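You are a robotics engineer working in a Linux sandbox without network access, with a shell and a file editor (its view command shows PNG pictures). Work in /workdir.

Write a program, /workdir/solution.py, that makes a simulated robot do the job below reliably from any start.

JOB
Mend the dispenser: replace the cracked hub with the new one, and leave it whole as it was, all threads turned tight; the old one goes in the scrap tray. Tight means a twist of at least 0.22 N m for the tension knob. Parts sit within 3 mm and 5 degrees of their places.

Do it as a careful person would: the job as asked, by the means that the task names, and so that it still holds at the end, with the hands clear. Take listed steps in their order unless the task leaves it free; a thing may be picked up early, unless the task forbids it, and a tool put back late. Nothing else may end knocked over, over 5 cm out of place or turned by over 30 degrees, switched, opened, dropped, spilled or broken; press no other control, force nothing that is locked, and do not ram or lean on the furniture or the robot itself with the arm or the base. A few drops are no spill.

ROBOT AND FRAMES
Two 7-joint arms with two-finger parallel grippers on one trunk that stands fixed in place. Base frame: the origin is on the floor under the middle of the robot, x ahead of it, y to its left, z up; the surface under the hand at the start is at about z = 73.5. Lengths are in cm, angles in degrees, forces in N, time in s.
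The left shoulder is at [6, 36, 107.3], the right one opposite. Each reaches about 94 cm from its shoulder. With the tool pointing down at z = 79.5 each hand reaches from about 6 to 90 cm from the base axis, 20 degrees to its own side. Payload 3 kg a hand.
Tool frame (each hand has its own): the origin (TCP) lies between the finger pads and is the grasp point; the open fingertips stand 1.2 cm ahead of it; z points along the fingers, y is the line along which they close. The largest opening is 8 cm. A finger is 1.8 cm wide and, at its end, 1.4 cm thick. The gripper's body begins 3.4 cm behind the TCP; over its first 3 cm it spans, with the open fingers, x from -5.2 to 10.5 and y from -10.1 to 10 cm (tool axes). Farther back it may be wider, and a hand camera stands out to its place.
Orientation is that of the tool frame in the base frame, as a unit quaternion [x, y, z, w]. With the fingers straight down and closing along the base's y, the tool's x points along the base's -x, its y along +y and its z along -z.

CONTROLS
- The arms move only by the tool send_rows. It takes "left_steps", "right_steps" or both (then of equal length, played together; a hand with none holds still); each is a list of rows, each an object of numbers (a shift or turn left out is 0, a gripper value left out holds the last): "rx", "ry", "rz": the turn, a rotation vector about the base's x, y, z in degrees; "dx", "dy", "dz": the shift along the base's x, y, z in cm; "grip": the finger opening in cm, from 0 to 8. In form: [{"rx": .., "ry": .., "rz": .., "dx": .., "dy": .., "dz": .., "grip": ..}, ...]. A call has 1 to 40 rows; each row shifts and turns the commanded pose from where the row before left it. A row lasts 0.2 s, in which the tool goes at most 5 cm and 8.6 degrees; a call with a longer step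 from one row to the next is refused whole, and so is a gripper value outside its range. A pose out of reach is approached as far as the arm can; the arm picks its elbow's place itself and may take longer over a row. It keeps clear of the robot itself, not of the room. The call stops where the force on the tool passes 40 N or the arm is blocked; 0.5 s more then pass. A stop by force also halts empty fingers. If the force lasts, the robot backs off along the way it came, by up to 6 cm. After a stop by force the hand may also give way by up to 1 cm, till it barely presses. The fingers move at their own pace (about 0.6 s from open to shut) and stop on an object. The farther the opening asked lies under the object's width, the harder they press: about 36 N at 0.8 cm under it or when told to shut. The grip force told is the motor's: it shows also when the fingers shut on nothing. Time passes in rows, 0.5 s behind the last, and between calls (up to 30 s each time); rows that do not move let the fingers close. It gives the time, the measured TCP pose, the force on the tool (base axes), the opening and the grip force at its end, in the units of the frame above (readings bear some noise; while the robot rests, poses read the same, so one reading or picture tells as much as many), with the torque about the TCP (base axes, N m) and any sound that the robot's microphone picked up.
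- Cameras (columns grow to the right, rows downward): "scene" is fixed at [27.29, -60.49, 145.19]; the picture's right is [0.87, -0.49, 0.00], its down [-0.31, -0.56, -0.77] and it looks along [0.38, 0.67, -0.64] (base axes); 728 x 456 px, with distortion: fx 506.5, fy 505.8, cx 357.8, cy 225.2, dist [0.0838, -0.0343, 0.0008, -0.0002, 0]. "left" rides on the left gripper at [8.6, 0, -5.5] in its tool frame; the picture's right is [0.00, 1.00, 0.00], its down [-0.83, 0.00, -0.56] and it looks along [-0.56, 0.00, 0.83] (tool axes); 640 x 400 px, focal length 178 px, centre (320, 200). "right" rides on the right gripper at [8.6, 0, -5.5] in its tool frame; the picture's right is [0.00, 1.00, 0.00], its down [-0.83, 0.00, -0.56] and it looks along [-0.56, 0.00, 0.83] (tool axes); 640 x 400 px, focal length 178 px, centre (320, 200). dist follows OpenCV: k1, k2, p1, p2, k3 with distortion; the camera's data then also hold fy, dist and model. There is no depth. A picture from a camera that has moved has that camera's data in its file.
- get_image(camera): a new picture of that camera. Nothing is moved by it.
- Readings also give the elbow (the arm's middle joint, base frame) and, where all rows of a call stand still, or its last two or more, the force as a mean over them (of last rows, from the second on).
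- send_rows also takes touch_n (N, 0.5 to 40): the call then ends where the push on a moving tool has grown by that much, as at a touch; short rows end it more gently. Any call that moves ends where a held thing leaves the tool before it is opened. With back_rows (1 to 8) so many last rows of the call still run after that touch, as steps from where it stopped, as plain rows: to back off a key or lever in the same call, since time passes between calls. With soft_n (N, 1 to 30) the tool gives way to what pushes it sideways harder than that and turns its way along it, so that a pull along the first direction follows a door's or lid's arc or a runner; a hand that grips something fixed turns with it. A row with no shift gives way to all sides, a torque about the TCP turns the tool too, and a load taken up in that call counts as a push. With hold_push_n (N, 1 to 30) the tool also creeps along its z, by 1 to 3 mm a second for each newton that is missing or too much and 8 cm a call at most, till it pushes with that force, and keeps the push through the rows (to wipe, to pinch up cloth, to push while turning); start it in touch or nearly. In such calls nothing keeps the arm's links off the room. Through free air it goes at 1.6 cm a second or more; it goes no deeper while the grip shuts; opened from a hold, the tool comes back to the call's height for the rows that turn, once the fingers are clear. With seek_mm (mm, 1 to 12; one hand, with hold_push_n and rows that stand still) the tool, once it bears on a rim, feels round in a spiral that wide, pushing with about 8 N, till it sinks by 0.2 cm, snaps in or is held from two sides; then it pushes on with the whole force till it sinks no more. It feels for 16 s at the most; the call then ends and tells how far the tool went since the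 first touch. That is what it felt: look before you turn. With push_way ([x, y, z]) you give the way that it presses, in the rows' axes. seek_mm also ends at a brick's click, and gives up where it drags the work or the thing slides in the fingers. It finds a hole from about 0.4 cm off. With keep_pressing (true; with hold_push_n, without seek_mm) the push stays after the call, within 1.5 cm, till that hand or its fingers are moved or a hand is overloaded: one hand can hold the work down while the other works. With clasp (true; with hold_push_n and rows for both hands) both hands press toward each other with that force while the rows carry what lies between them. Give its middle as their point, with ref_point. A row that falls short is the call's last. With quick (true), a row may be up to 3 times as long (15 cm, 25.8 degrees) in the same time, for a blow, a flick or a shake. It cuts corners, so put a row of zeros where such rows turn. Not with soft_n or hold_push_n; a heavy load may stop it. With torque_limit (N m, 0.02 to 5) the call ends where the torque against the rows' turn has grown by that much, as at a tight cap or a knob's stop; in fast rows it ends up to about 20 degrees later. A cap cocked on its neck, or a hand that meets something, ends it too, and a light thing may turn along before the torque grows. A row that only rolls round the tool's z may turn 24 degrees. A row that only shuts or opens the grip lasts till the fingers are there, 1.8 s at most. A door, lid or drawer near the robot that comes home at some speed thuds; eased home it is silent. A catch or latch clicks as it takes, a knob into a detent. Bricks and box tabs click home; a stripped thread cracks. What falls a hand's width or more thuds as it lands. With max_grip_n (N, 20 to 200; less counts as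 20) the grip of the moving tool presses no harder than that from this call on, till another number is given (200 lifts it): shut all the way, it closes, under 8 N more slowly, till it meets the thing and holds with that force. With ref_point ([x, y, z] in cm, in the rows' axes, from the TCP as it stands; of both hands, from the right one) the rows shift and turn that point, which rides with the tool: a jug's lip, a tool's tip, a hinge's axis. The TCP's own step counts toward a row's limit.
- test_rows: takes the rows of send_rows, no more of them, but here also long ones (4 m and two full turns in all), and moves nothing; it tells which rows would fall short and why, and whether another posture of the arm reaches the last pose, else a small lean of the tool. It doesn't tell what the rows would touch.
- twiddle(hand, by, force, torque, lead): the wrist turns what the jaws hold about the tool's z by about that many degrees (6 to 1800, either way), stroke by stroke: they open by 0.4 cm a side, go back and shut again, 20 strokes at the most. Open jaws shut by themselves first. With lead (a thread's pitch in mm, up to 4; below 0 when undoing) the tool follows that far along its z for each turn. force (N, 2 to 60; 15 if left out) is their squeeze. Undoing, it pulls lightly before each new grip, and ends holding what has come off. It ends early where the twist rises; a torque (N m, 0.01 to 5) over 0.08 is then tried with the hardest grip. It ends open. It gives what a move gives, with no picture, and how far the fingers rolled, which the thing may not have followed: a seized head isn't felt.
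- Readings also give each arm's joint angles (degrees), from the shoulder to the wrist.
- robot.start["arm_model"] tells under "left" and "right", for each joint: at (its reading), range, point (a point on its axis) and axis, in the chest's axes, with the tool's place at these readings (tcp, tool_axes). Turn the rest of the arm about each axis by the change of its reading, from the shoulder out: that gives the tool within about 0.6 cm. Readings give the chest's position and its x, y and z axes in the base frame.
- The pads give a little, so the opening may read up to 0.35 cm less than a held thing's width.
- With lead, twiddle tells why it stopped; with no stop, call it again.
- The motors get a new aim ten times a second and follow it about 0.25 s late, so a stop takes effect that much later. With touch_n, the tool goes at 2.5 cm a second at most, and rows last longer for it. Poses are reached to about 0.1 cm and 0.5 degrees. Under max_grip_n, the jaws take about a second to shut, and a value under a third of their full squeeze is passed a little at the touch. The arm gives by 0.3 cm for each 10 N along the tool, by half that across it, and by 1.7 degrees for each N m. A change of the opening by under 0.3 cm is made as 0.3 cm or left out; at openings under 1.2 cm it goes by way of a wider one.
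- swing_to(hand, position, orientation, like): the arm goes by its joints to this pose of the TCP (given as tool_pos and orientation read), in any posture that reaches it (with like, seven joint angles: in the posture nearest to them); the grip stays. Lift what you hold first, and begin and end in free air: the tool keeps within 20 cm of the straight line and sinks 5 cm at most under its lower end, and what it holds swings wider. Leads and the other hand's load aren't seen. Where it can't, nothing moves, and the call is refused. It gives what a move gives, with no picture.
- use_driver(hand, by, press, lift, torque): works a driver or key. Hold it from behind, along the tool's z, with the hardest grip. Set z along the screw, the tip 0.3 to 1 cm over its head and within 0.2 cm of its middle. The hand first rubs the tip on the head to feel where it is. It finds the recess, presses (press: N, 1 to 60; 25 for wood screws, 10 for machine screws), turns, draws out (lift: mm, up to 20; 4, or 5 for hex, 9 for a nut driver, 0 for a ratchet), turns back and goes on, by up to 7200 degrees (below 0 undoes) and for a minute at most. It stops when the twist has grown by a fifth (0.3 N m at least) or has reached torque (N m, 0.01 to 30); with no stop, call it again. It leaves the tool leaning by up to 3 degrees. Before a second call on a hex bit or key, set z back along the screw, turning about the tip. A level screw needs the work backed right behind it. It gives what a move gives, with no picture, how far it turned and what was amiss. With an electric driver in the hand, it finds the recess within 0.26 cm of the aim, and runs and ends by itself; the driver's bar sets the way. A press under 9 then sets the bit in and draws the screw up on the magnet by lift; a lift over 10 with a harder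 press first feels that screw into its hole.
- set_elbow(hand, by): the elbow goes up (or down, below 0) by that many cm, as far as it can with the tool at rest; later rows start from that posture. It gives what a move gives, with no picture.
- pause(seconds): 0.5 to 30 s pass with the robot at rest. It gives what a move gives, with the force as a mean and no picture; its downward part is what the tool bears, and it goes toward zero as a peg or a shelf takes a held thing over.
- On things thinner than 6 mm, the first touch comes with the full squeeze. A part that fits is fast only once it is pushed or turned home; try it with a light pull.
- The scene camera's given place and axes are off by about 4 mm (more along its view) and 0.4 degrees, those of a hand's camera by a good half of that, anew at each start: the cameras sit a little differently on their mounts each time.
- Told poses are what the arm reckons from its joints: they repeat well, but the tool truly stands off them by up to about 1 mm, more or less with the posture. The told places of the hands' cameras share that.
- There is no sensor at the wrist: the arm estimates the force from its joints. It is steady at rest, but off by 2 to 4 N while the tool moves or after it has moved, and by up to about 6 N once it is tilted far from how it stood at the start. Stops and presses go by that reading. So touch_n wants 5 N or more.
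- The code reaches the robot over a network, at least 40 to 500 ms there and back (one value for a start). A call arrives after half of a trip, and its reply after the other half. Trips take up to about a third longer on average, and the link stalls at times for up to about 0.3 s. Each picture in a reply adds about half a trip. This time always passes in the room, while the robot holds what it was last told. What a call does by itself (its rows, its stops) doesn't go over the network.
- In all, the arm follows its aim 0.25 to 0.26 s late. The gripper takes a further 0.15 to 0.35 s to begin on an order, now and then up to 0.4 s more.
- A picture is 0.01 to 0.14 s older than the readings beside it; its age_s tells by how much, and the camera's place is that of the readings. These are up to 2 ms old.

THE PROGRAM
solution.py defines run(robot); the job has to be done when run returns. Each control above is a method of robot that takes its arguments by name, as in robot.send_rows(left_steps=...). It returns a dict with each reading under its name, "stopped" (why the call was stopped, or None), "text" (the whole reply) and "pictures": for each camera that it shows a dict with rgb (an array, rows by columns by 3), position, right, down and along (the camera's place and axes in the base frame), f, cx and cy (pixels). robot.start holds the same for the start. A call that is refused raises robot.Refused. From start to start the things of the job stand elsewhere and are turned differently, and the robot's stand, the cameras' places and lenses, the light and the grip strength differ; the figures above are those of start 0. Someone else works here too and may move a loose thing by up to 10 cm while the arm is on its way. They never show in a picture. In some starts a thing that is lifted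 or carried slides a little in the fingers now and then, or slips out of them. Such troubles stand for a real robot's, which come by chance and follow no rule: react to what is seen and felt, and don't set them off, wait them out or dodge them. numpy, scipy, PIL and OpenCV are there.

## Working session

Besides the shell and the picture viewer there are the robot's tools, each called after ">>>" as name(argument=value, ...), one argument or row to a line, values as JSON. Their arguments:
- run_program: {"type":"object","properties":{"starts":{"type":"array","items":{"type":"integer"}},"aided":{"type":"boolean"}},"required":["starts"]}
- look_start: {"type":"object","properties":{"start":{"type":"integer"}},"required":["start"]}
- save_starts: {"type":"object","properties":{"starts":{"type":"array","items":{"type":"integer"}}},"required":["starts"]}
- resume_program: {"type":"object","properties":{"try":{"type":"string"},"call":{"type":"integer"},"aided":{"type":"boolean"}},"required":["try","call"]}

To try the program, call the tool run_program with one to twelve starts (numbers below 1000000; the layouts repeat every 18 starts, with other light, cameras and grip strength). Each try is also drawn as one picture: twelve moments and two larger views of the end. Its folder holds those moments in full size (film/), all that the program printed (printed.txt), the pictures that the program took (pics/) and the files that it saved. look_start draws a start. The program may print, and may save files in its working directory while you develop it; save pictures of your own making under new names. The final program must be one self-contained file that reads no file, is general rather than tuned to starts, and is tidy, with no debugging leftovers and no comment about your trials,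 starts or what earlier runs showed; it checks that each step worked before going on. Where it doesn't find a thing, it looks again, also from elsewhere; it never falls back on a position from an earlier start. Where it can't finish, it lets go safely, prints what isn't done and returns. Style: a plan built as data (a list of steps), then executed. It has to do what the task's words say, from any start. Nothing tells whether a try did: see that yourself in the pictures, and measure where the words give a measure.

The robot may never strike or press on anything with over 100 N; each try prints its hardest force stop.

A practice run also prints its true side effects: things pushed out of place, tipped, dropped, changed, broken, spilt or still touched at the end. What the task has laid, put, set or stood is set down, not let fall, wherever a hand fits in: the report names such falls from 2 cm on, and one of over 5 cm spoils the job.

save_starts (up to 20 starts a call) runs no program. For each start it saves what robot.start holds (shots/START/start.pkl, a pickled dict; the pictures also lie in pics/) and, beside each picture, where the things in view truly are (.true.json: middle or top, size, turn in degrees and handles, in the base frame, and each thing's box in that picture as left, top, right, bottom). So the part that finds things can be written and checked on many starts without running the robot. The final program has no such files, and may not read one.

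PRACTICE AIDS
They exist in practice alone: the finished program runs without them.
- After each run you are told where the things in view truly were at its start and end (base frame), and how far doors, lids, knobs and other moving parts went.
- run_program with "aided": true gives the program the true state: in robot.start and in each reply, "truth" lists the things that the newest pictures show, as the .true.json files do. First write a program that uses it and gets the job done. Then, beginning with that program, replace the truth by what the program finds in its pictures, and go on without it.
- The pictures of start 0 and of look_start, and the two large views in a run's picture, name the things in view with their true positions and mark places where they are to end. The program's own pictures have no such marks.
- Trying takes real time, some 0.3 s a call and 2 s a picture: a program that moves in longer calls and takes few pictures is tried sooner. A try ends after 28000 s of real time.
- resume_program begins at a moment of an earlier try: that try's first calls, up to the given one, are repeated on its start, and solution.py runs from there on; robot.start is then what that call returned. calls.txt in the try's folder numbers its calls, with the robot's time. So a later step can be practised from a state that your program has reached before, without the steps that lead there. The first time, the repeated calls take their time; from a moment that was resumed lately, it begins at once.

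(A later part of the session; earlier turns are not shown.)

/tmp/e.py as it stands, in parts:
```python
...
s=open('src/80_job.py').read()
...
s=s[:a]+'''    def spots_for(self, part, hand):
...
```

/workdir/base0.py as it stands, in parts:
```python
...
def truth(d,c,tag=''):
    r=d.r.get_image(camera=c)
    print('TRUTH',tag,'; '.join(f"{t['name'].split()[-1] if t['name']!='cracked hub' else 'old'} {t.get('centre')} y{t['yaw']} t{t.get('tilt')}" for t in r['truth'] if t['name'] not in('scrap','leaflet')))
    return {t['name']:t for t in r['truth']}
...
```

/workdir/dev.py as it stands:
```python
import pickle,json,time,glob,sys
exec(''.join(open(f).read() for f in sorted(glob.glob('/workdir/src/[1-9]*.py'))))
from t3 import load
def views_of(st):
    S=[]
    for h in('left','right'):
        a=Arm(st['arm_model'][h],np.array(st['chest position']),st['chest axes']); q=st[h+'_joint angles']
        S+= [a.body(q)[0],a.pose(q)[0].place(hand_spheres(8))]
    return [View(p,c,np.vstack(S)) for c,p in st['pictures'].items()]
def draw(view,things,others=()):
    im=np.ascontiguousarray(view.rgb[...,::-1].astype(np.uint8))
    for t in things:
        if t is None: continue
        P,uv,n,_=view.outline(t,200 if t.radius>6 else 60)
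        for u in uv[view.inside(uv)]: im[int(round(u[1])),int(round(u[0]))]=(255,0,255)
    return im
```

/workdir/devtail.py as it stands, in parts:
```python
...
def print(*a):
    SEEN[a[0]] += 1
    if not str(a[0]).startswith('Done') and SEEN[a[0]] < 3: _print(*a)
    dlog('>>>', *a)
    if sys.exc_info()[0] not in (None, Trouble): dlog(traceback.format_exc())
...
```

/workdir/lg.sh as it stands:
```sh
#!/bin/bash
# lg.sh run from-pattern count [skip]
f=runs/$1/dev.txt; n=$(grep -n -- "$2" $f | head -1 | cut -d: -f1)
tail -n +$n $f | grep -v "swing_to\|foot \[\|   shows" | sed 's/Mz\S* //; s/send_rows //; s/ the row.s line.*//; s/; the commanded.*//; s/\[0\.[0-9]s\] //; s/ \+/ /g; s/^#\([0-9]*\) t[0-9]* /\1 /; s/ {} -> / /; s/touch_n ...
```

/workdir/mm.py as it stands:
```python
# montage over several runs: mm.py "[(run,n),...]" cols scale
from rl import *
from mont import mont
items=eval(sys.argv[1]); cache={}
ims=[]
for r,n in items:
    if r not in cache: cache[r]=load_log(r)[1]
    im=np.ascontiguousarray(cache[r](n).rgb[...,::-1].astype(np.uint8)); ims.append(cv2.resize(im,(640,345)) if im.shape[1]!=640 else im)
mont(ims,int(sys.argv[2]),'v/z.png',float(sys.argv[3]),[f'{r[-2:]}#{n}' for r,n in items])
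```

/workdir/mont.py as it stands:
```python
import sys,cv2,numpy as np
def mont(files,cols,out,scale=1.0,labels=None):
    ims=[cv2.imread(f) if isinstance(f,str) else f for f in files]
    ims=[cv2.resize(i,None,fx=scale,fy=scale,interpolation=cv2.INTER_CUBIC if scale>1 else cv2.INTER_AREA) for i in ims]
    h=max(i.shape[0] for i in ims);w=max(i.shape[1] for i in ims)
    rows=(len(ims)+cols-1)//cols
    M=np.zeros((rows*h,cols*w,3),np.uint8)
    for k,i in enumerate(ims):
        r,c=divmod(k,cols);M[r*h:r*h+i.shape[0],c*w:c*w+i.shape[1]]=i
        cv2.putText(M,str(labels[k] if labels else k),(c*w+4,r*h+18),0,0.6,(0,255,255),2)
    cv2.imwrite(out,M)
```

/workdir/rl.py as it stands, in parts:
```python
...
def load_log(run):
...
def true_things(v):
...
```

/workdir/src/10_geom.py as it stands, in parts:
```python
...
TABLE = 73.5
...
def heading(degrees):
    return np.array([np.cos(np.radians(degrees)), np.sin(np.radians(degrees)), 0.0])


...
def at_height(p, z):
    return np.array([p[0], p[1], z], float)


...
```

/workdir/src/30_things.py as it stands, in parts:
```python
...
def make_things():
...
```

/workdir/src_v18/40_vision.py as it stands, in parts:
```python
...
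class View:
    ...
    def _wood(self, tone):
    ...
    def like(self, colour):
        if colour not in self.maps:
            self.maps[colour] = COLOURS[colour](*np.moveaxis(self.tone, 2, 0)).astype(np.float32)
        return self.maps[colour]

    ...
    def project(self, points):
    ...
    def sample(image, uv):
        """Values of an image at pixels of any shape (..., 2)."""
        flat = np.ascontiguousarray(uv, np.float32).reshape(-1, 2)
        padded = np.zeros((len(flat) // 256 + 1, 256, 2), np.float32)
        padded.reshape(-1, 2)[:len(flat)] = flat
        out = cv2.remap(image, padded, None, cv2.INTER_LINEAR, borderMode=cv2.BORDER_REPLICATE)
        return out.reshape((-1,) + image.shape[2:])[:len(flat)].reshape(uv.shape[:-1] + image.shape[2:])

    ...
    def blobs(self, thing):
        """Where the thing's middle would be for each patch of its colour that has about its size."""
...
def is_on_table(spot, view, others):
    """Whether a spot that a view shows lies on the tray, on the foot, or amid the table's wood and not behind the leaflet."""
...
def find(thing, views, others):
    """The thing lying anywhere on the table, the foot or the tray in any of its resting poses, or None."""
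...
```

```bash
cd /workdir; ./lg.sh 024_start49 "practice drop" 420 | grep -v "^[0-9]* [lr] [0-9]* \[\|pause\|plan_put roll->rod cost\|plug_rides_up False\| [lr] [0-9]* {'t'.*w[0-9.]* $" | cut -c1-135 | head -90
```

```text
>>> (practice drop of the roll, turned 41)
>>> While trying to fit the roll: dropped.
 search [4.8s] #168 True table plug:lost roll [55.09 31.17 76.2 ] tilt 90.0 err [-0.11 0.27 0.1 ] ttilt 90
 search [4.1s] #171 True table plug:table plug [55.05 34.27 75.61] tilt 58.0 err [-0.05 -0.33 -0.49] ttilt 85
 search [1.2s] #178 True table plug:roll roll [55.13 30.98 76.2 ] tilt 90.0 err [-0.07 0.08 0.1 ] ttilt 90
 inspect [1.4s] done
 choose [9.6s] roll->table left cost 0.15 az 91 angle 72
 confirm #183 True m[1. 1.28] roll [55.11 31.32 76.2 ] tilt 90.0 err [-0.09 0.42 0.1 ] ttilt 90
 confirm #185 True m[0.98 2. ] roll [55.2 31.41 76.2 ] tilt 90.0 err [-0. 0.51 0.1 ] ttilt 90
 measure_load #190 True in hand [-6.57 -0.02 2. ] axis [76.2 0.2] plug [55.11 32.75 80.96] tilt 94.2 err [-0.09 -6.45 5.96] ttilt 180
 plan_put roll->table cost 0.09 az 91 spot [56. 29. 77.3] tilt 0
 measure_load #193 False in hand [-6.57 -0.02 2. ] axis [76.2 0.2] plug [55.95 29.04 85.61] tilt 0.0 err [ 0.75 -10.16 10.61] ttilt 180
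195 l 40 {'t': 6} -> [56.04, 28.63, 79.01] F[0.2, 1.7, 3.3] w5.22 stopped in row 16 (left hand): TOUCH
 lower -1.35
 confirm #198 True m[0.65 2. ] roll [56.04 29.22 77.3 ] tilt 0.0 err [-0.06 0.22 -0. ] ttilt 0
 choose roll->rod right cost 0.17 az 90 angle 78
 confirm #203 True m[0.68 1.11] roll [56.02 28.63 77.3 ] tilt 0.0 err [-0.08 -0.37 -0. ] ttilt 0
 confirm #205 True m[0.69 2. ] roll [56.09 29.02 77.3 ] tilt 0.0 err [-0.01 0.02 -0. ] ttilt 0
 measure_load #210 False in hand [-6.17 0.08 1.59] axis [77.9 0.1] plug [56.11 29.03 85.67] tilt 0.2 err [ 0.91 -10.17 10.67] ttilt 180
 measure_load #214 False in hand [-6.17 0.08 1.59] axis [77.9 0.1] plug [ 60.64 -13.35 89.08] tilt 29.9 err [ 5.44 -52.55 14.08] ttilt 
 measure_load #217 False in hand [-6.17 0.08 1.59] axis [77.9 0.1] plug [ 67.2 -1.49 102.17] tilt 0.2 err [ 12. -40.69 27.17] ttilt 180
 measure_load #219 False in hand [-6.17 0.08 1.59] axis [77.9 0.1] plug [67.26 -1.69 95.4 ] tilt 0.2 err [ 12.06 -40.89 20.4 ] ttilt 18
 plug_rides_up True
 measure_load #225 False in hand [-6.17 0.08 1.59] axis [77.9 0.1] plug [67.07 -1.81 95.41] tilt 0.2 err [ 11.87 -41.01 20.41] ttilt 18
 plug_rides_up True
 measure_load #231 False in hand [-6.17 0.08 1.59] axis [77.9 0.1] plug [67.27 -1.62 95.43] tilt 0.5 err [ 12.07 -40.82 20.43] ttilt 18
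 plug_rides_up True
 measure_load #237 False in hand [-6.17 0.08 1.59] axis [77.9 0.1] plug [67.01 -1.68 95.46] tilt 0.2 err [ 11.81 -40.88 20.46] ttilt 18
 plug_rides_up True
 measure_load #243 False in hand [-6.17 0.08 1.59] axis [77.9 0.1] plug [67.33 -1.83 95.37] tilt 0.2 err [ 12.13 -41.03 20.37] ttilt 18
 plug_rides_up True
 measure_load #249 False in hand [-6.17 0.08 1.59] axis [77.9 0.1] plug [67.04 -2.02 95.4 ] tilt 0.2 err [ 11.84 -41.22 20.4 ] ttilt 18
 plug_rides_up True
 measure_load #255 False in hand [-6.17 0.08 1.59] axis [77.9 0.1] plug [67.29 -1.5 95.42] tilt 0.2 err [ 12.09 -40.7 20.42] ttilt 180
 plug_rides_up True
 measure_load #261 False in hand [-6.17 0.08 1.59] axis [77.9 0.1] plug [66.9 -1.54 95.44] tilt 0.4 err [ 11.7 -40.74 20.44] ttilt 180
 plug_rides_up True
 measure_load #267 False in hand [-6.17 0.08 1.59] axis [77.9 0.1] plug [67.45 -1.85 95.43] tilt 0.3 err [ 12.25 -41.05 20.43] ttilt 18
 plug_rides_up True
>>> While trying to fit the roll: the roll does not go over the tip of the rod.
 measure_load #273 True in hand [-8.62 0.1 2.78] axis [73.3 -0. ] plug [67.53 -1.86 99.59] tilt 4.5 err [ 12.33 -41.06 24.59] ttilt 180
 measure_load #276 True in hand [-1.062e+01 1.000e-02 4.960e+00] axis [74.5 0.1] plug [ 60.18 -13.98 83.55] tilt 26.5 err [ 4.98 -53.18
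>>> While trying to fit the roll: the roll has slid in the jaws.
 measure_load #278 False in hand [-1.07e+01 1.00e-02 5.01e+00] axis [74.3 0.1] plug [ 60.15 -14.06 88.53] tilt 26.2 err [ 4.95 -53.26 1
 measure_load #281 False in hand [-10.7 0.02 5.04] axis [74.4 0.1] plug [ 60.08 -13.95 83.55] tilt 26.4 err [ 4.88 -53.15 8.55] ttilt 1
 measure_load #284 True in hand [-10.85 0.04 3.76] axis [84.1 -0.1] plug [ 67.11 -1.62 102.39] tilt 9.7 err [ 11.91 -40.82 27.39] ttilt
>>> While trying to fit the roll: the roll has slid in the jaws.
 measure_load #285 False in hand [-10.87 0.04 3.77] axis [84.1 -0.1] plug [ 67.13 -1.65 102.37] tilt 9.7 err [ 11.93 -40.85 27.37] ttil
 measure_load #288 False in hand [-10.87 0.04 3.77] axis [83.7 -0.1] plug [ 60.15 -14.16 83.6 ] tilt 35.7 err [ 4.95 -53.36 8.6 ] ttilt
 measure_load #291 False in hand [-10.86 0.04 3.82] axis [83.5 -0.1] plug [ 67.22 -1.53 102.18] tilt 0.2 err [ 12.02 -40.73 27.18] ttil
 measure_load #293 False in hand [-10.82 0.04 3.78] axis [83.8 -0.2] plug [67.18 -1.75 95.39] tilt 0.1 err [ 11.98 -40.95 20.39] ttilt 
295 r 12 {'t': 6} -> [65.85, -4.0, 99.2] F[2.5, 3.7, 2.5] w5.21 stopped in row 4 (right hand): TOUCH
 measure_load #298 False in hand [-10.85 0.05 3.77] axis [84. -0.2] plug [67.12 -1.87 95.45] tilt 0.3 err [ 11.92 -41.07 20.45] ttilt 1
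300 r 12 {'t': 6} -> [65.66, -4.11, 99.21] F[1.7, 3.6, 0.6] w5.21 stopped in row 3 (right hand): TOUCH
 measure_load #303 False in hand [-10.87 0.05 3.73] axis [84.4 -0.2] plug [67.32 -1.58 95.43] tilt 0.3 err [ 12.12 -40.78 20.43] ttilt 
305 r 12 {'t': 6} -> [65.95, -3.88, 99.21] F[3.0, 4.6, 1.3] w5.21 stopped in row 4 (right hand): TOUCH
 measure_load #308 False in hand [-10.87 0.04 3.71] axis [84.5 -0.2] plug [67. -1.66 95.4 ] tilt 0.4 err [ 11.8 -40.86 20.4 ] ttilt 180
310 r 12 {'t': 6} -> [65.69, -3.9, 99.18] F[1.8, 3.0, 0.9] w5.21 stopped in row 3 (right hand): TOUCH
 measure_load #313 False in hand [-10.84 0.05 3.71] axis [84.3 -0.2] plug [67.31 -1.84 95.49] tilt 0.3 err [ 12.11 -41.04 20.49] ttilt 
315 r 12 {'t': 6} -> [65.99, -4.07, 99.15] F[1.2, 2.0, 3.4] w5.21 stopped in row 4 (right hand): TOUCH
 measure_load #318 False in hand [-10.84 0.05 3.7 ] axis [84.5 -0.2] plug [67.05 -2. 95.46] tilt 0.4 err [ 11.85 -41.2 20.46] ttilt 180
320 r 12 {'t': 6} -> [65.58, -4.34, 99.2] F[2.9, 3.3, 2.1] w5.21 stopped in row 3 (right hand): TOUCH
 measure_load #323 False in hand [-10.85 0.05 3.7 ] axis [84.6 -0.3] plug [67.41 -1.44 95.43] tilt 0.3 err [ 12.21 -40.64 20.43] ttilt 
327 r 7 {'t': 6} -> [66.0, -3.69, 96.79] F[3.8, 4.7, 0.3] w5.21 stopped in row 7 (right hand): TOUCH
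 measure_load #330 False in hand [-10.75 0.06 3.69] axis [83.9 -0.3] plug [66.96 -1.63 95.48] tilt 0.8 err [ 11.76 -40.83 20.48] ttilt 
332 r 12 {'t': 6} -> [65.6, -3.66, 97.99] F[4.1, 5.6, 0.1] w5.21 stopped in row 9 (right hand): TOUCH
 measure_load #335 False in hand [-10.73 0.06 3.72] axis [83.6 -0.3] plug [67.46 -1.94 95.45] tilt 0.0 err [ 12.26 -41.14 20.45] ttilt 
339 r 8 {'t': 6} -> [66.19, -3.96, 96.85] F[5.9, 6.9, 1.2] w5.21 stopped in row 6 (right hand): TOUCH
>>> While trying to fit the roll: the roll does not go over the tip of the rod.
 measure_load #342 False in hand [-10.66 0.07 3.8 ] axis [82.5 -0.4] plug [ 67.39 -1.99 102.33] tilt 1.1 err [ 12.19 -41.19 27.33] ttil
 measure_load #345 False in hand [-10.66 0.07 3.89] axis [81.9 -0.4] plug [ 60.14 -13.99 83.92] tilt 34.1 err [ 4.94 -53.19 8.92] ttilt
 measure_load #348 False in hand [-10.63 0.07 4. ] axis [81.1 -0.4] plug [ 67.27 -1.54 102.31] tilt 1.0 err [ 12.07 -40.74 27.31] ttilt
 measure_load #350 False in hand [-10.63 0.07 4.08] axis [80.6 -0.3] plug [67.19 -1.79 95.37] tilt 0.5 err [ 11.99 -40.99 20.37] ttilt 
354 r 7 {'t': 6} -> [66.05, -3.63, 96.69] F[4.4, 5.1, 0.2] w5.21 stopped in row 7 (right hand): TOUCH
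 measure_load #357 False in hand [-10.63 0.06 4.11] axis [80.5 -0.3] plug [67.07 -1.88 95.51] tilt 0.3 err [ 11.87 -41.08 20.51] ttilt 
359 r 12 {'t': 6} -> [65.94, -3.81, 98.18] F[3.6, 5.1, 0.9] w5.21 stopped in row 9 (right hand): TOUCH
 measure_load #362 False in hand [-10.6 0.05 4.12] axis [80.3 -0.2] plug [67.17 -1.64 95.55] tilt 0.5 err [ 11.97 -40.84 20.55] ttilt 1
371 r 40 {'t': 6} -> [66.19, -3.16, 87.2] F[7.3, 6.6, 0.3] w5.21 stopped in row 7 (right hand): TOUCH
 lower -0.14
>>> While trying to fit the roll: the roll is not to be seen on its seat.
 search #379 True rod plug:lost roll [67.12 -1.61 80. ] tilt 0.0 err [-0.08 -0.01 0. ] ttilt 0
 search [4.6s] #382 True table plug:table plug [55.1 39.37 75. ] tilt 180.0 err [-0.1 0.17 -0. ] ttilt 180
>>> Done: fit the roll.
 search #391 False table plug:table plug
>>> While trying to fit the plug: the plug is not where it seemed to be.
 search [1.3s] #396 False lost plug:lost plug
 search [2.8s] #399 True table plug:table plug [67.87 -3.96 76.81] tilt 58.0 err [ 12.67 -43.16 1.81] ttilt 180
 search [2.4s] #407 False table plug:table plug
>>> While trying to fit the plug: the plug is not where it seemed to be.
 search #412 True rod plug:rod plug [67.12 -1.61 83.3 ] tilt 0.0 err [ 11.92 -40.81 8.3 ] ttilt 180
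```

```bash
cd /workdir; python3 mm.py "[('024_start49',185),('024_start49',190),('024_start49',210),('024_start49',391),('024_start49',412),('024_start49',411)]" 2 0.9;  grep -n "#18[5-9] \|#39[01] \|#41[0-2] " runs/024_start49/dev.txt | cut -c1-170
```

```text
204:   confirm [0.0s] #185 True m[0.98 2.  ] roll [55.2  31.41 76.2 ] tilt 90.0 err [-0.    0.51  0.1 ] ttilt 90
205:#186 t545 send_rows l 10 {'touch_n': 9} -> [55.19, 32.9, 77.78] F[1.0, 3.7, -0.4] Mz-0.07 w8.0 
206:#187 t547 send_rows l 6 {'touch_n': 7} -> [55.2, 32.5, 76.3] F[-0.7, 3.0, -1.1] Mz0.07 w8.0 
207:#188 t548 send_rows l 1 {} -> [55.18, 32.49, 76.31] F[-0.5, 3.0, -1.1] Mz0.07 w5.22 
208:#189 t550 send_rows l 5 {} -> [55.11, 32.48, 81.4] F[-1.2, 1.4, -2.7] Mz-0.14 w5.22 
429:#390 t848 send_rows l 8 {} -> [55.09, 39.31, 87.48] F[0.6, 1.7, 0.7] Mz0.1 w7.22 
430:   shows [0.0s] #391 plug True m[0.4  0.29]
431:   search [0.0s] #391 False table plug:table plug
451:   shows [0.0s] #412 plug True m[0.37 2.43]
452:   search [0.0s] #412 True rod plug:rod plug [67.12 -1.61 83.3 ] tilt 0.0 err [ 11.92 -40.81   8.3 ] ttilt 180
```

View /workdir/v/z.png

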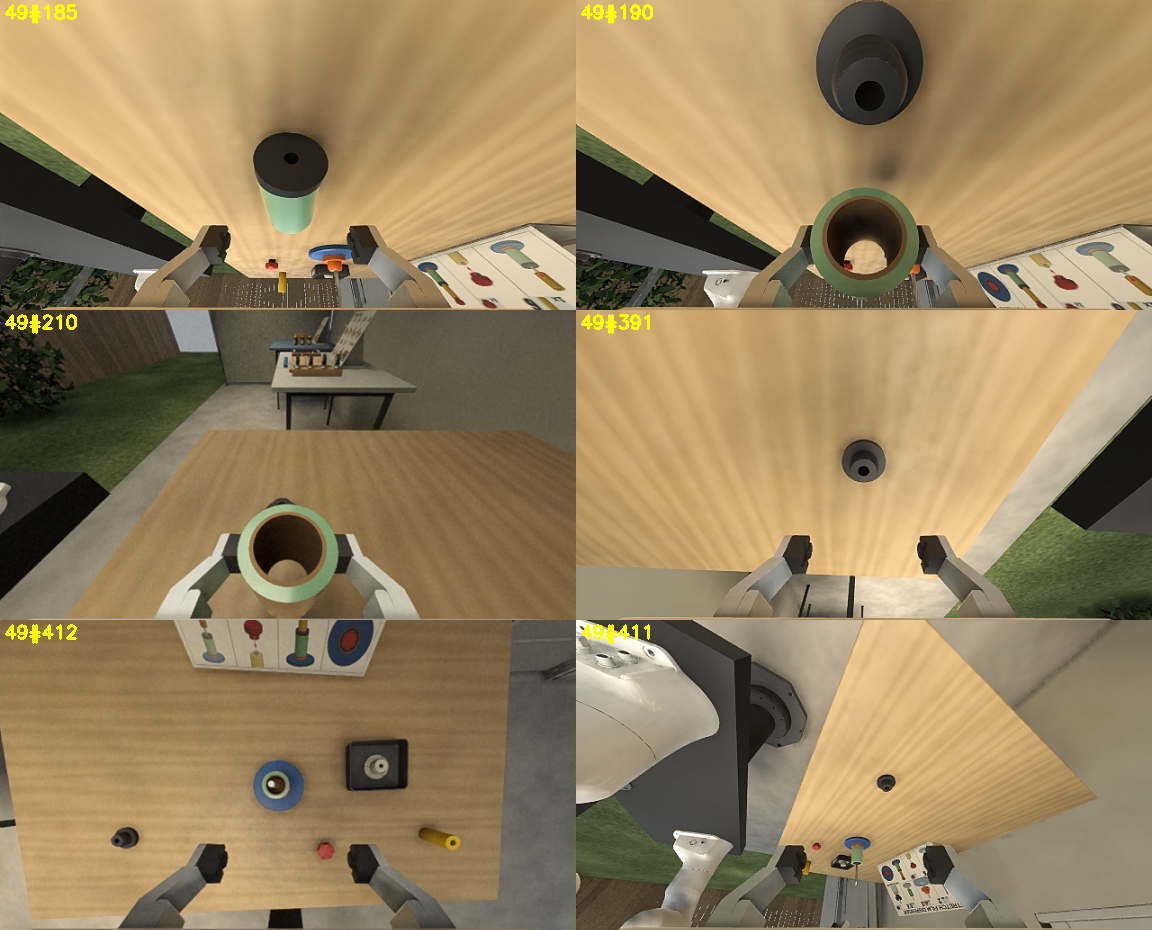

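```bash
cd /workdir; ./lg.sh 024_start51 "practice drop of the roll" 110 | grep -v "^[0-9]* [lr] [0-9]* \[\|pause\|plan_put roll->rod cost\|plug_rides_up False\| [lr] [0-9]* {'t'.*w[0-9.]* $" | cut -c1-135 | head -36; echo ======; ./lg.sh 024_start55 "practice drop of the roll" 200 | grep "search\|choose\|>>>" | cut -c1-135 | head -14; echo =====;  n=$(grep -n "shut its jaws" runs/024_start52/dev.txt | head -1 | cut -d: -f1); sed -n "$((n-11)),$((n+6))p" runs/024_start52/dev.txt | grep -v swing | cut -c1-150; echo ====; ./lg.sh 024_start46 "Done: fit the roll" 200 | grep "search\|choose\|>>>" | cut -c1-135 | head -24
```

```text
>>> (practice drop of the roll, turned 25)
>>> While trying to fit the roll: dropped.
 search [3.2s] #228 True table plug:roll roll [38.33 5.22 77.3 ] tilt 0.0 err [-0.07 0.02 -0. ] ttilt 0
 search [1.4s] #235 True table plug:roll roll [38.41 5.23 77.3 ] tilt 0.0 err [0.01 0.03 0. ] ttilt 0
 inspect [1.6s] done
 choose roll->rod left cost 0.13 az -180 angle 78
 confirm #239 True m[0.58 1.07] roll [37.1 5.19 77.3 ] tilt 0.0 err [-1.3 -0.01 0. ] ttilt 0
 confirm #241 True m[0.52 2. ] roll [38.37 5.16 77.3 ] tilt 0.0 err [-0.03 -0.04 0. ] ttilt 0
 measure_load #246 False in hand [-6.32 -0.01 1.63] axis [77.9 0. ] plug [38.39 5.09 85.57] tilt 0.3 err [ 0.09 -0.01 -0.03] ttilt 0
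 measure_load #250 True in hand [-6.67 -0.07 0.51] axis [88.1 0.1] plug [70.65 32.52 88.57] tilt 40.3 err [0.05 0.02 0.07] ttilt 40
>>> While trying to fit the roll: the roll has slid in the jaws.
 measure_load #251 False in hand [-6.67 -0.07 0.5 ] axis [88.1 0.1] plug [70.64 32.51 88.59] tilt 40.3 err [0.04 0.01 0.09] ttilt 40
 measure_load #254 False in hand [-6.66 -0.08 0.5 ] axis [88.2 0.2] plug [70.61 32.72 88.66] tilt 40.4 err [0.01 0.12 0.06] ttilt 40
 measure_load #257 False in hand [-6.67 -0.08 0.52] axis [88.1 0.1] plug [ 70.44 19.09 102.22] tilt 0.3 err [0.04 0.09 0.02] ttilt 1
 measure_load #259 False in hand [-6.67 -0.07 0.51] axis [88.1 0.1] plug [70.46 19.29 95.37] tilt 0.3 err [ 0.06 0.09 -0.03] ttilt 1
267 l 15 {'t': 13} -> [70.5, 19.52, 85.46] F[1.6, -2.2, 0.0] w5.17 stopped in row 14 (left hand): TOUCH
268 l 4 {'t': 16} -> [70.46, 19.54, 85.41] F[1.6, -1.4, 0.8] w5.17 stopped in row 3 (left hand): TOUCH
 lower 2.52
>>> While trying to fit the roll: the roll stops 2.5 cm above its seat.
 measure_load #270 False in hand [-6.69 -0.04 0.38] axis [88.8 0. ] plug [ 70.48 19.27 102.27] tilt 0.7 err [ 0.08 0.07 -0.03] ttilt 1
 measure_load #273 False in hand [-6.69 -0.05 0.4 ] axis [89.3 -0. ] plug [70.61 32.61 88.68] tilt 41.3 err [0.11 0.11 0.08] ttilt 41
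 measure_load #276 False in hand [-6.68 -0.04 0.36] axis [89.6 -0.1] plug [ 70.43 19.18 102.19] tilt 0.6 err [ 0.03 0.18 -0.01] ttilt 0
 measure_load #278 False in hand [-6.69 -0.04 0.35] axis [89.6 -0.1] plug [70.44 19.31 95.43] tilt 0.3 err [ 0.04 0.11 -0.07] ttilt 1
286 l 15 {'t': 13} -> [70.46, 19.48, 85.49] F[0.9, -0.9, 1.3] w5.17 stopped in row 14 (left hand): TOUCH
287 l 4 {'t': 16} -> [70.43, 19.51, 85.46] F[0.3, -0.9, 2.1] w5.17 stopped in row 3 (left hand): TOUCH
 lower 2.57
>>> While trying to fit the roll: the roll stops 2.6 cm above its seat.
 measure_load #289 False in hand [-6.7 -0.03 0.29] axis [89.9 -0.1] plug [ 70.45 19.26 101.96] tilt 0.2 err [ 0.05 0.16 -0.04] ttilt 1
 measure_load #292 False in hand [-6.7 -0.05 0.33] axis [89.9 -0.1] plug [70.56 32.5 88.62] tilt 42.1 err [0.06 0.1 0.02] ttilt 42
 measure_load #295 False in hand [-6.69 -0.06 0.3 ] axis [90.2 -0.1] plug [ 70.48 19.2 102.15] tilt 0.5 err [ 0.08 0.1 -0.05] ttilt 0
 measure_load #297 False in hand [-6.69 -0.05 0.29] axis [90.2 -0.1] plug [70.48 19.17 95.35] tilt 0.1 err [ 0.08 0.07 -0.05] ttilt 1
305 l 15 {'t': 13} -> [70.48, 19.51, 85.42] F[-0.2, -2.7, 0.1] w5.17 stopped in row 14 (left hand): TOUCH
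306 l 4 {'t': 16} -> [70.45, 19.52, 85.39] F[0.2, -1.5, 0.6] w5.17 stopped in row 3 (left hand): TOUCH
 lower 2.50
>>> While trying to fit the roll: the roll stops 2.5 cm above its seat.
 measure_load #308 False in hand [-6.7 -0.04 0.2 ] axis [90.5 -0.1] plug [ 70.47 19.18 102.33] tilt 0.1 err [0.07 0.08 0.03] ttilt 0
======
>>> (practice drop of the roll, turned 54)
>>> While trying to fit the roll: dropped.
 search [4.4s] #183 True table plug:lost roll [84.17 46.05 76.2 ] tilt 90.0 err [ 0.57 -0.75 0. ] ttilt 90
 search [4.9s] #186 True table plug:table plug [85.85 41.03 75.61] tilt 58.0 err [-0.05 0.03 0.11] ttilt 58
 search [1.4s] #193 True table plug:table roll [83.59 46.84 76.2 ] tilt 90.0 err [-0.01 0.04 0. ] ttilt 90
 choose [3.0s] roll->table left cost 0.22 az 125 angle 56
 choose roll->rod left cost 0.12 az -30 angle 78
>>> Done: fit the roll.
 search [2.2s] #246 True table plug:table plug [85.82 41.03 75.61] tilt 58.0 err [-0.08 0.03 0.11] ttilt 58
 choose NONE
 search [3.5s] #261 True table plug:table plug [89.06 49.11 75.61] tilt 58.0 err [-0.04 0.11 0.11] ttilt 58
 search [1.9s] #268 True table plug:table plug [89.03 49.06 75.61] tilt 58.0 err [-0.07 0.06 0.11] ttilt 58
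 choose NONE
>>> While trying to fit the plug: no way was found to move the plug.
=====
   shows [0.0s] #330 grip True m[0.88 1.47]
>>> Done: fit the grip.
   choose [0.3s] knob->rod left cost 0.06 az -165 angle 0
#331 t815 send_rows l 7 {} -> [66.42, 25.91, 106.56] F[0.5, -0.9, -0.5] Mz-0.07 w5.22 
   confirm [0.1s] #334 True m[1.   0.88] knob [49.96 37.98 74.86] tilt 0.0 err [-0.04 -0.02  0.06] ttilt 0
#335 t821 send_rows l 10 {} -> [50.01, 37.97, 81.87] F[1.3, -1.5, 1.5] Mz-0.05 w7.64 
   confirm [0.0s] #336 True m[1. 2.] knob [50.   38.06 74.86] tilt 0.0 err [0.   0.06 0.06] ttilt 0
#337 t825 send_rows l 10 {'touch_n': 9} -> [49.97, 38.17, 77.43] F[0.0, -0.4, 0.2] Mz-0.11 w7.64 
#338 t827 send_rows l 7 {'touch_n': 7} -> [49.91, 38.08, 75.82] F[-0.3, 0.0, 0.6] Mz0.07 w7.64 
#339 t829 send_rows l 1 {} -> [49.91, 38.08, 75.83] F[-0.4, -0.1, 0.6] Mz0.1 w0.0 
>>> While trying to screw the knob on tight: the left arm shut its jaws to 0.0 cm instead of 4.1 cm on the knob.
#340 t831 send_rows l 1 {} -> [49.91, 38.08, 75.83] F[-0.3, -0.1, 0.8] Mz0.11 w8.0 
#341 t834 send_rows l 15 {} -> [49.92, 38.08, 106.63] F[1.0, -2.0, -0.2] Mz-0.12 w8.0 
   shows [0.0s] #344 knob False m[-0.    1.98]
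   search [12.8s] #344 True table plug:rod knob [54.4  31.42 74.86] tilt 0.0 err [-0.   -0.08  0.06] ttilt 0
#346 t855 send_rows l 8 {} -> [54.39, 31.38, 87.5] F[0.2, -1.2, 1.5] Mz-0.06 w8.0 
====
>>> Done: fit the roll.
 search [2.1s] #229 True table plug:table plug [61.37 29.12 75. ] tilt 180.0 err [-0.03 0.02 -0. ] ttilt 180
 choose [7.3s] plug->table left cost 0.18 az 45 angle 146
 search [1.9s] #256 False table plug:table plug
>>> While trying to fit the plug: the plug is not where it seemed to be.
 search [3.6s] #261 False lost plug:lost plug
 search [1.2s] #264 False lost plug:lost plug
 search [2.2s] #267 True table plug:table plug [ 60.26 -20.61 76.01] tilt 58.0 err [ 0.36 -62.11 0.51] ttilt 58
 search [1.1s] #274 False table plug:table plug
>>> While trying to fit the plug: the plug is not where it seemed to be.
 search [2.2s] #279 False lost plug:lost plug
 search [1.4s] #283 False lost plug:lost plug
 search #286 False lost plug:lost plug
 search [1.0s] #289 False lost plug:lost plug
 search [3.7s] #292 False lost plug:lost plug
 search [2.0s] #295 False lost plug:lost plug
 search [3.2s] #299 True table plug:table plug [103.68 -60.67 75.61] tilt 58.0 err [ 43.78 -102.17 0.11] ttilt 58
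>>> While trying to fit the plug: the plug is not where it seemed to be.
 search [4.4s] #303 False lost plug:lost plug
 search [1.4s] #306 False lost plug:lost plug
 search #309 False lost plug:lost plug
 search [1.5s] #312 False lost plug:lost plug
 search #315 False lost plug:lost plug
 search [3.4s] #318 False lost plug:lost plug
```

```bash
cd /workdir; cat > t27.py <<'EOF'
from rl import *
out,view=load_log(sys.argv[1])
for n in eval(sys.argv[2]):
    if n in out:
        v=view(n); print(n,v.camera,{k[:9]:(t['centre'],t.get('tilt')) for k,t in v.truth.items() if k in sys.argv[3].split(',')})
EOF
python3 t27.py 024_start51 "range(245,272)" "green film roll,black roll plug,hub"; ./lg.sh 024_start51 "#259 False" 16;  python3 mm.py "[('024_start51',259),('024_start51',265),('024_start46',254),('024_start46',256),('024_start55',268),('024_start55',260)]" 2 0.9; grep -n "#25[2-6] " runs/024_start46/dev.txt | cut -c1-150
```

```text
246 left {'hub': ([70.4, 19.1, 76.7], 0), 'green fil': ([38.3, 5.1, 82.3], 0), 'black rol': ([38.3, 5.1, 85.6], 0)}
249 left {'hub': ([70.4, 19.1, 76.7], 0), 'green fil': ([70.6, 34.4, 85.4], 32), 'black rol': ([70.6, 32.5, 88.5], 40)}
250 scene {'hub': ([70.4, 19.1, 76.7], 0), 'green fil': ([70.6, 34.4, 85.5], 32), 'black rol': ([70.6, 32.5, 88.5], 40)}
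251 left {'hub': ([70.4, 19.1, 76.7], 0), 'green fil': ([70.6, 34.4, 85.5], 32), 'black rol': ([70.6, 32.5, 88.5], 40)}
253 left {'hub': ([70.4, 19.1, 76.7], 0), 'green fil': ([70.6, 34.6, 85.5], 32), 'black rol': ([70.6, 32.6, 88.6], 40)}
254 scene {'hub': ([70.4, 19.1, 76.7], 0), 'green fil': ([70.6, 34.6, 85.5], 32), 'black rol': ([70.6, 32.6, 88.6], 40)}
256 left {'hub': ([70.4, 19.1, 76.7], 0), 'green fil': ([70.4, 18.5, 98.6], 9), 'black rol': ([70.4, 19.0, 102.2], 1)}
257 scene {'hub': ([70.4, 19.1, 76.7], 0), 'green fil': ([70.4, 18.5, 98.6], 9), 'black rol': ([70.4, 19.0, 102.2], 1)}
259 left {'hub': ([70.4, 19.1, 76.7], 0), 'green fil': ([70.4, 18.7, 91.8], 8), 'black rol': ([70.4, 19.2, 95.4], 1)}
262 left {'hub': ([70.4, 19.1, 76.7], 0), 'green fil': ([70.4, 18.7, 89.8], 9), 'black rol': ([70.5, 19.2, 93.4], 1)}
264 left {'hub': ([70.4, 19.1, 76.7], 0), 'green fil': ([70.4, 18.7, 88.8], 8), 'black rol': ([70.4, 19.2, 92.4], 1)}
266 left {'hub': ([70.4, 19.1, 76.7], 0), 'green fil': ([70.4, 18.7, 87.6], 9), 'black rol': ([70.5, 19.2, 91.2], 1)}
270 left {'hub': ([70.4, 19.1, 76.7], 0), 'green fil': ([70.4, 18.7, 98.7], 7), 'black rol': ([70.4, 19.2, 102.3], 1)}
 measure_load #259 False in hand [-6.67 -0.07 0.51] axis [88.1 0.1] plug [70.46 19.29 95.37] tilt 0.3 err [ 0.06 0.09 -0.03] ttilt 1
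260 l 1 [70.37, 19.63, 94.68] F[0.3, -1.9, 1.5] w5.17 
261 l 12 {'t': 6} -> [70.4, 19.64, 92.94] F[0.8, -1.6, 0.8] w5.17 
 plug_rides_up False
263 l 7 {'t': 6} -> [70.39, 19.63, 91.95] F[0.9, -2.4, 1.7] w5.17 
 plug_rides_up False
265 l 8 {'t': 6} -> [70.41, 19.6, 90.75] F[0.7, -2.2, 0.4] w5.17 
 plug_rides_up False
267 l 15 {'t': 13} -> [70.5, 19.52, 85.46] F[1.6, -2.2, 0.0] w5.17 stopped in row 14 (left hand): TOUCH
268 l 4 {'t': 16} -> [70.46, 19.54, 85.41] F[1.6, -1.4, 0.8] w5.17 stopped in row 3 (left hand): TOUCH
 lower 2.52
>>> While trying to fit the roll: the roll stops 2.5 cm above its seat.
269 l 33 {'t': 14} -> [70.39, 19.53, 101.9] F[1.5, -2.1, 0.5] w5.17 
 measure_load #270 False in hand [-6.69 -0.04 0.38] axis [88.8 0. ] plug [ 70.48 19.27 102.27] tilt 0.7 err [ 0.08 0.07 -0.03] ttilt 1
 plan_put roll->rod cost 0.07 az -90 spot [70.5 19.2 80. ] tilt 0
271 l 19 [70.53, 33.16, 88.62] F[0.5, -0.7, 0.6] w5.17 
277:#253 t670 send_rows l 11 {} -> [62.41, 43.24, 106.55] F[-0.1, 0.3, 0.5] Mz-0.18 w5.51 
278:#254 t676 swing_to l 0 {} -> [59.95, 41.5, 106.51] F[-0.3, -0.3, 1.6] Mz-0.13 w5.51 
279:#255 t678 send_rows l 8 {} -> [60.11, 41.51, 87.48] F[0.0, 1.0, 0.5] Mz-0.02 w5.51 
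280:   shows [0.0s] #256 plug False m[0.26 0.82]
281:   search [1.9s] #256 False table plug:table plugTraceback (most recent call last):
  File "/workdir/mm.py", line 8, in <module>
    im=np.ascontiguousarray(cache[r](n).rgb[...,::-1].astype(np.uint8)); ims.append(cv2.resize(im,(640,345)) if im.shape[1]!=640 else im)
                            ~~~~~~~~^^^
  File "/workdir/rl.py", line 12, in view
    c,r,last=out[n]; p=dict(r['pictures'][c]); p['rgb']=cv2.imdecode(p['rgb'],1)
             ~~~^^^
KeyError: 265
```

View /workdir/v/z.png

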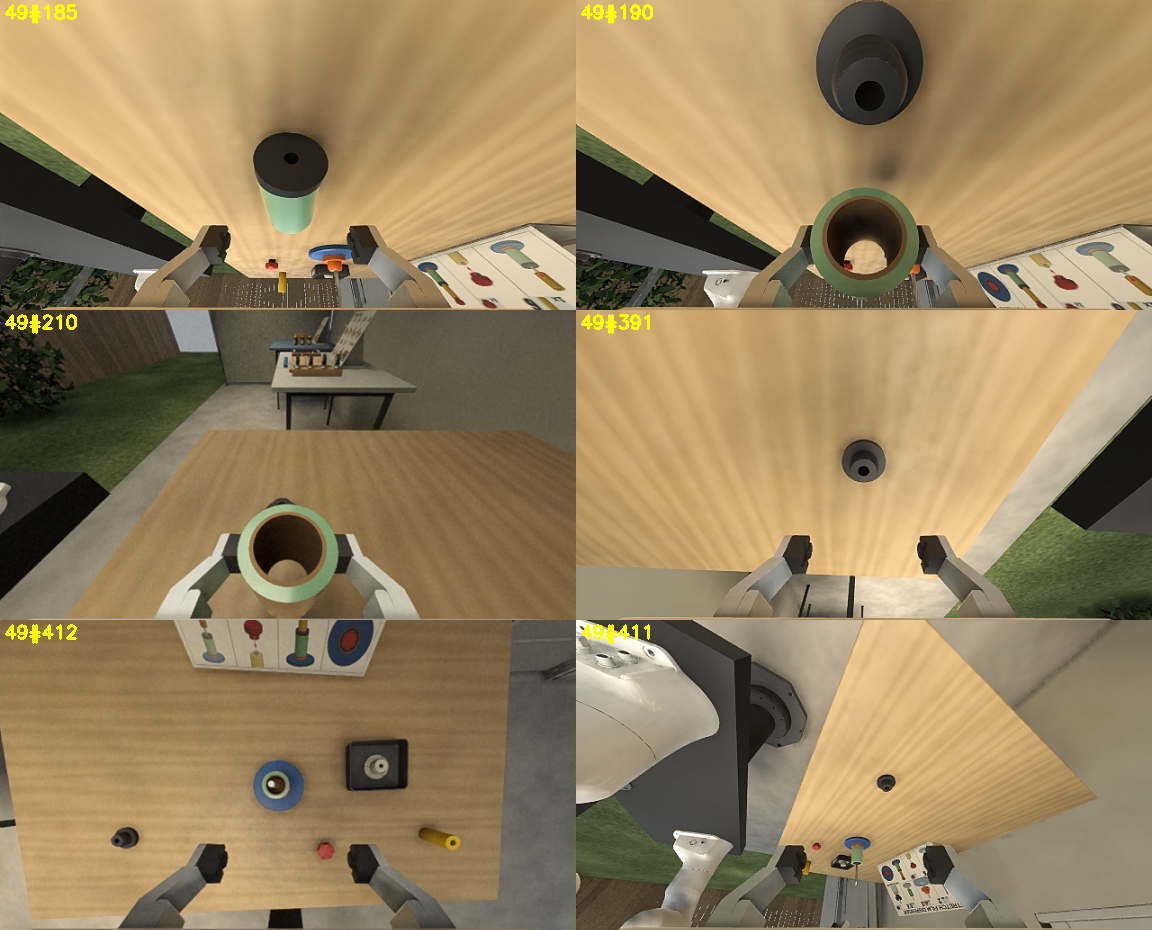

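```bash
cd /workdir; ./lg.sh 024_start46 "plug->table left cost 0.18" 34 | tail -20; python3 mm.py "[('024_start46',252),('024_start46',256),('024_start55',246),('024_start55',268),('024_start55',261),('024_start46',274)]" 2 0.9
```

```text
245 l 40 {'t': 6} -> [60.02, 40.68, 76.73] F[-4.0, -0.4, 1.4] w3.53 stopped in row 8 (left hand): TOUCH
 lower -0.03
246 l 1 [60.02, 40.68, 76.73] F[-4.1, -0.4, 1.3] w5.51 
247 l 5 [64.52, 39.52, 80.4] F[-2.7, 0.6, 1.2] w5.51 
 confirm #248 True m[0.97 2. ] plug [60. 41.51 75.61] tilt 58.0 err [0.1 0.01 0.11] ttilt 58
249 l 14 [64.49, 39.54, 106.48] F[-1.5, -0.3, 1.2] w5.51 
251 l 8 [62.47, 43.25, 87.53] F[-0.7, 0.1, 0.6] w5.51 
253 l 11 [62.41, 43.24, 106.55] F[-0.1, 0.3, 0.5] w5.51 
255 l 8 [60.11, 41.51, 87.48] F[0.0, 1.0, 0.5] w5.51 
 search [1.9s] #256 False table plug:table plug
>>> While trying to fit the plug: the plug is not where it seemed to be.
257 l 1 [60.09, 41.52, 87.48] F[-0.2, 1.2, 0.4] w7.99 
258 l 11 [60.03, 41.5, 106.51] F[-0.2, 0.3, 0.8] w7.99 
 search [3.6s] #261 False lost plug:lost plug
 search [1.2s] #264 False lost plug:lost plug
 search [2.2s] #267 True table plug:table plug [ 60.26 -20.61 76.01] tilt 58.0 err [ 0.36 -62.11 0.51] ttilt 58
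269 l 8 [57.34, -21.37, 87.63] F[1.2, -0.7, 2.7] w7.99 
271 l 11 [57.31, -21.31, 106.39] F[-0.1, 0.4, 0.1] w7.99 
273 l 8 [61.95, -14.9, 87.53] F[-0.2, -0.4, 1.1] w7.99 
 search [1.1s] #274 False table plug:table plug
```

View /workdir/v/z.png

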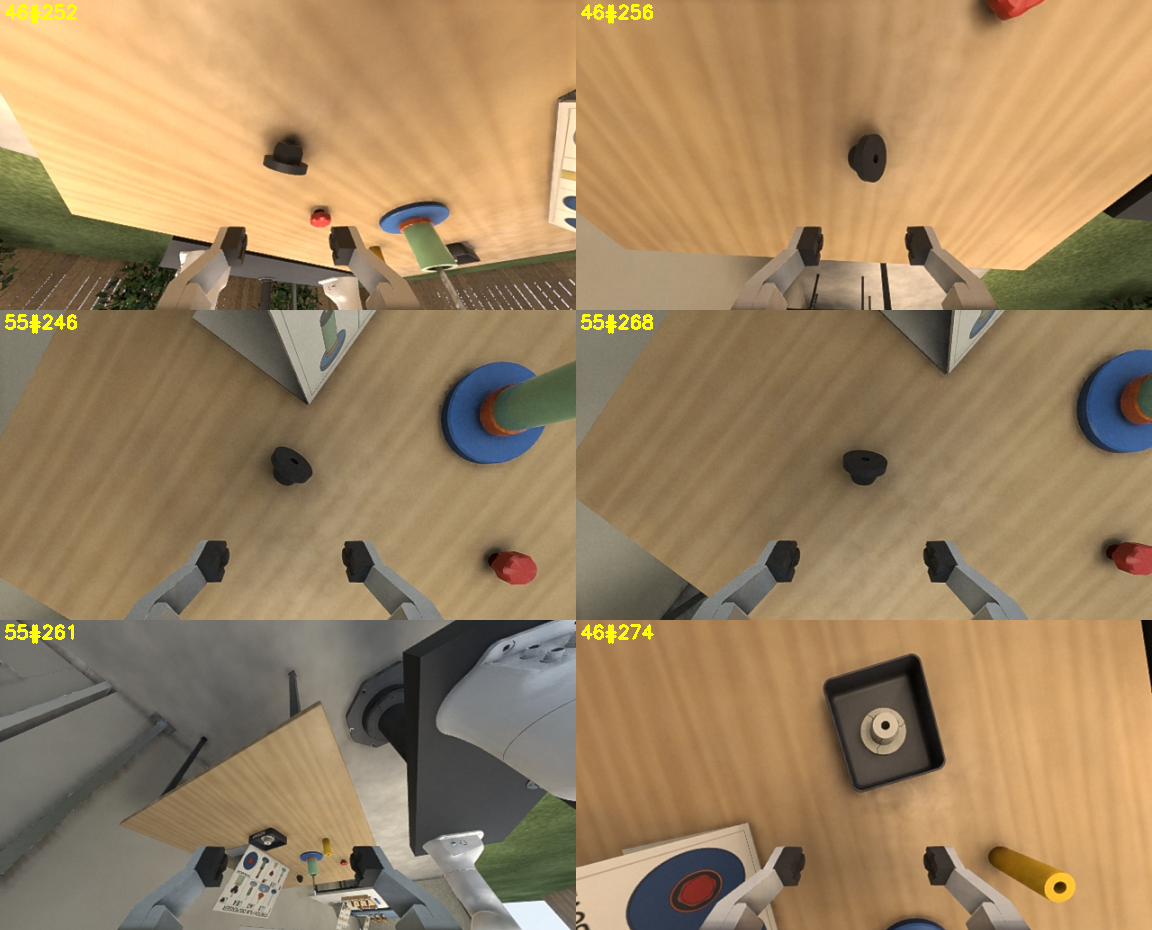

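```bash
cd /workdir; cat > t28.py <<'EOF'
from rl import *
out,view=load_log('024_start46')
V=[view(252),view(256)]
T=make_things(); p=T['plug']; p.place='table'
X=true_things(V[0]); oth=[X[k] for k in X if k not in('plug',)]
for v in V:
    print('blobs',[(s.round(1),is_on_table(s,v,oth)) for s in v.blobs(p)], 'wood',v._wood(v.tone+0).round(2))
    ring = v.project(np.array([at_height(np.array([60,41.5,0]) + 8 * heading(a), TABLE) for a in range(0, 360, 20)]))
    print(v.sample(v.tone,ring)[::3].round(2).tolist())
r=find(p,V,oth); print(r and (r.middle,r.tilt))
ims=[np.hstack([v.like('dark'),v.like('wood')]) for v in V]
cv2.imwrite('v/z.png',cv2.resize((np.vstack(ims)*255).astype(np.uint8),None,fx=.8,fy=.8))
EOF
python3 t28.py
```

```text
blobs [(array([59.5, 41.2, 75. ]), np.True_), (array([62.9, 15.3, 75. ]), np.True_), (array([61.4,  9.2, 75. ]), np.True_), (array([ 59.9, -25.1,  75. ]), np.True_), (array([ 28.9, -68.8,  75. ]), np.True_), (array([  13.1, -143.7,   75. ]), np.False_), (array([-235. ,  147.9,   75. ]), np.False_), (array([-111. ,  -11.3,   75. ]), np.False_), (array([  -6.1, -189.6,   75. ]), np.False_), (array([-124.1,  -21.3,   75. ]), np.False_), (array([  -0.6, -155.4,   75. ]), np.False_), (array([-207. ,  -33.8,   75. ]), np.False_), (array([-107.7, -145.7,   75. ]), np.False_), (array([ -53.5, -367.6,   75. ]), np.False_)] wood [ 0.19 -0.33  4.97]
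[[0.009999999776482582, 0.009999999776482582, -0.25], [-0.009999999776482582, 0.019999999552965164, -0.09000000357627869], [-0.009999999776482582, 0.009999999776482582, 0.05999999865889549], [0.009999999776482582, -0.019999999552965164, -0.009999999776482582], [0.009999999776482582, -0.019999999552965164, -0.05999999865889549], [-0.0, -0.0, -0.10999999940395355]]
blobs [(array([59.5, 41.7, 75. ]), np.True_), (array([18.9, 45.3, 75. ]), np.False_), (array([68.7, 72.1, 75. ]), np.True_), (array([41.2, 67. , 75. ]), np.True_), (array([80.3, 69.4, 75. ]), np.True_), (array([50.9, 77.5, 75. ]), False), (array([78.5, 77.6, 75. ]), np.True_), (array([56.4, 81.2, 75. ]), False), (array([88.9, 95.7, 75. ]), np.False_)] wood [ 0.19 -0.33  4.97]
[[0.019999999552965164, -0.0, -0.1599999964237213], [0.0, -0.0, -0.05999999865889549], [-0.019999999552965164, 0.05000000074505806, 0.11999999731779099], [-0.019999999552965164, 0.05999999865889549, 0.12999999523162842], [-0.019999999552965164, 0.05999999865889549, -0.019999999552965164], [-0.009999999776482582, 0.029999999329447746, -0.17000000178813934]]
(array([59.97758386, 41.58528565, 75.60957504]), 58.000001394430136)
```

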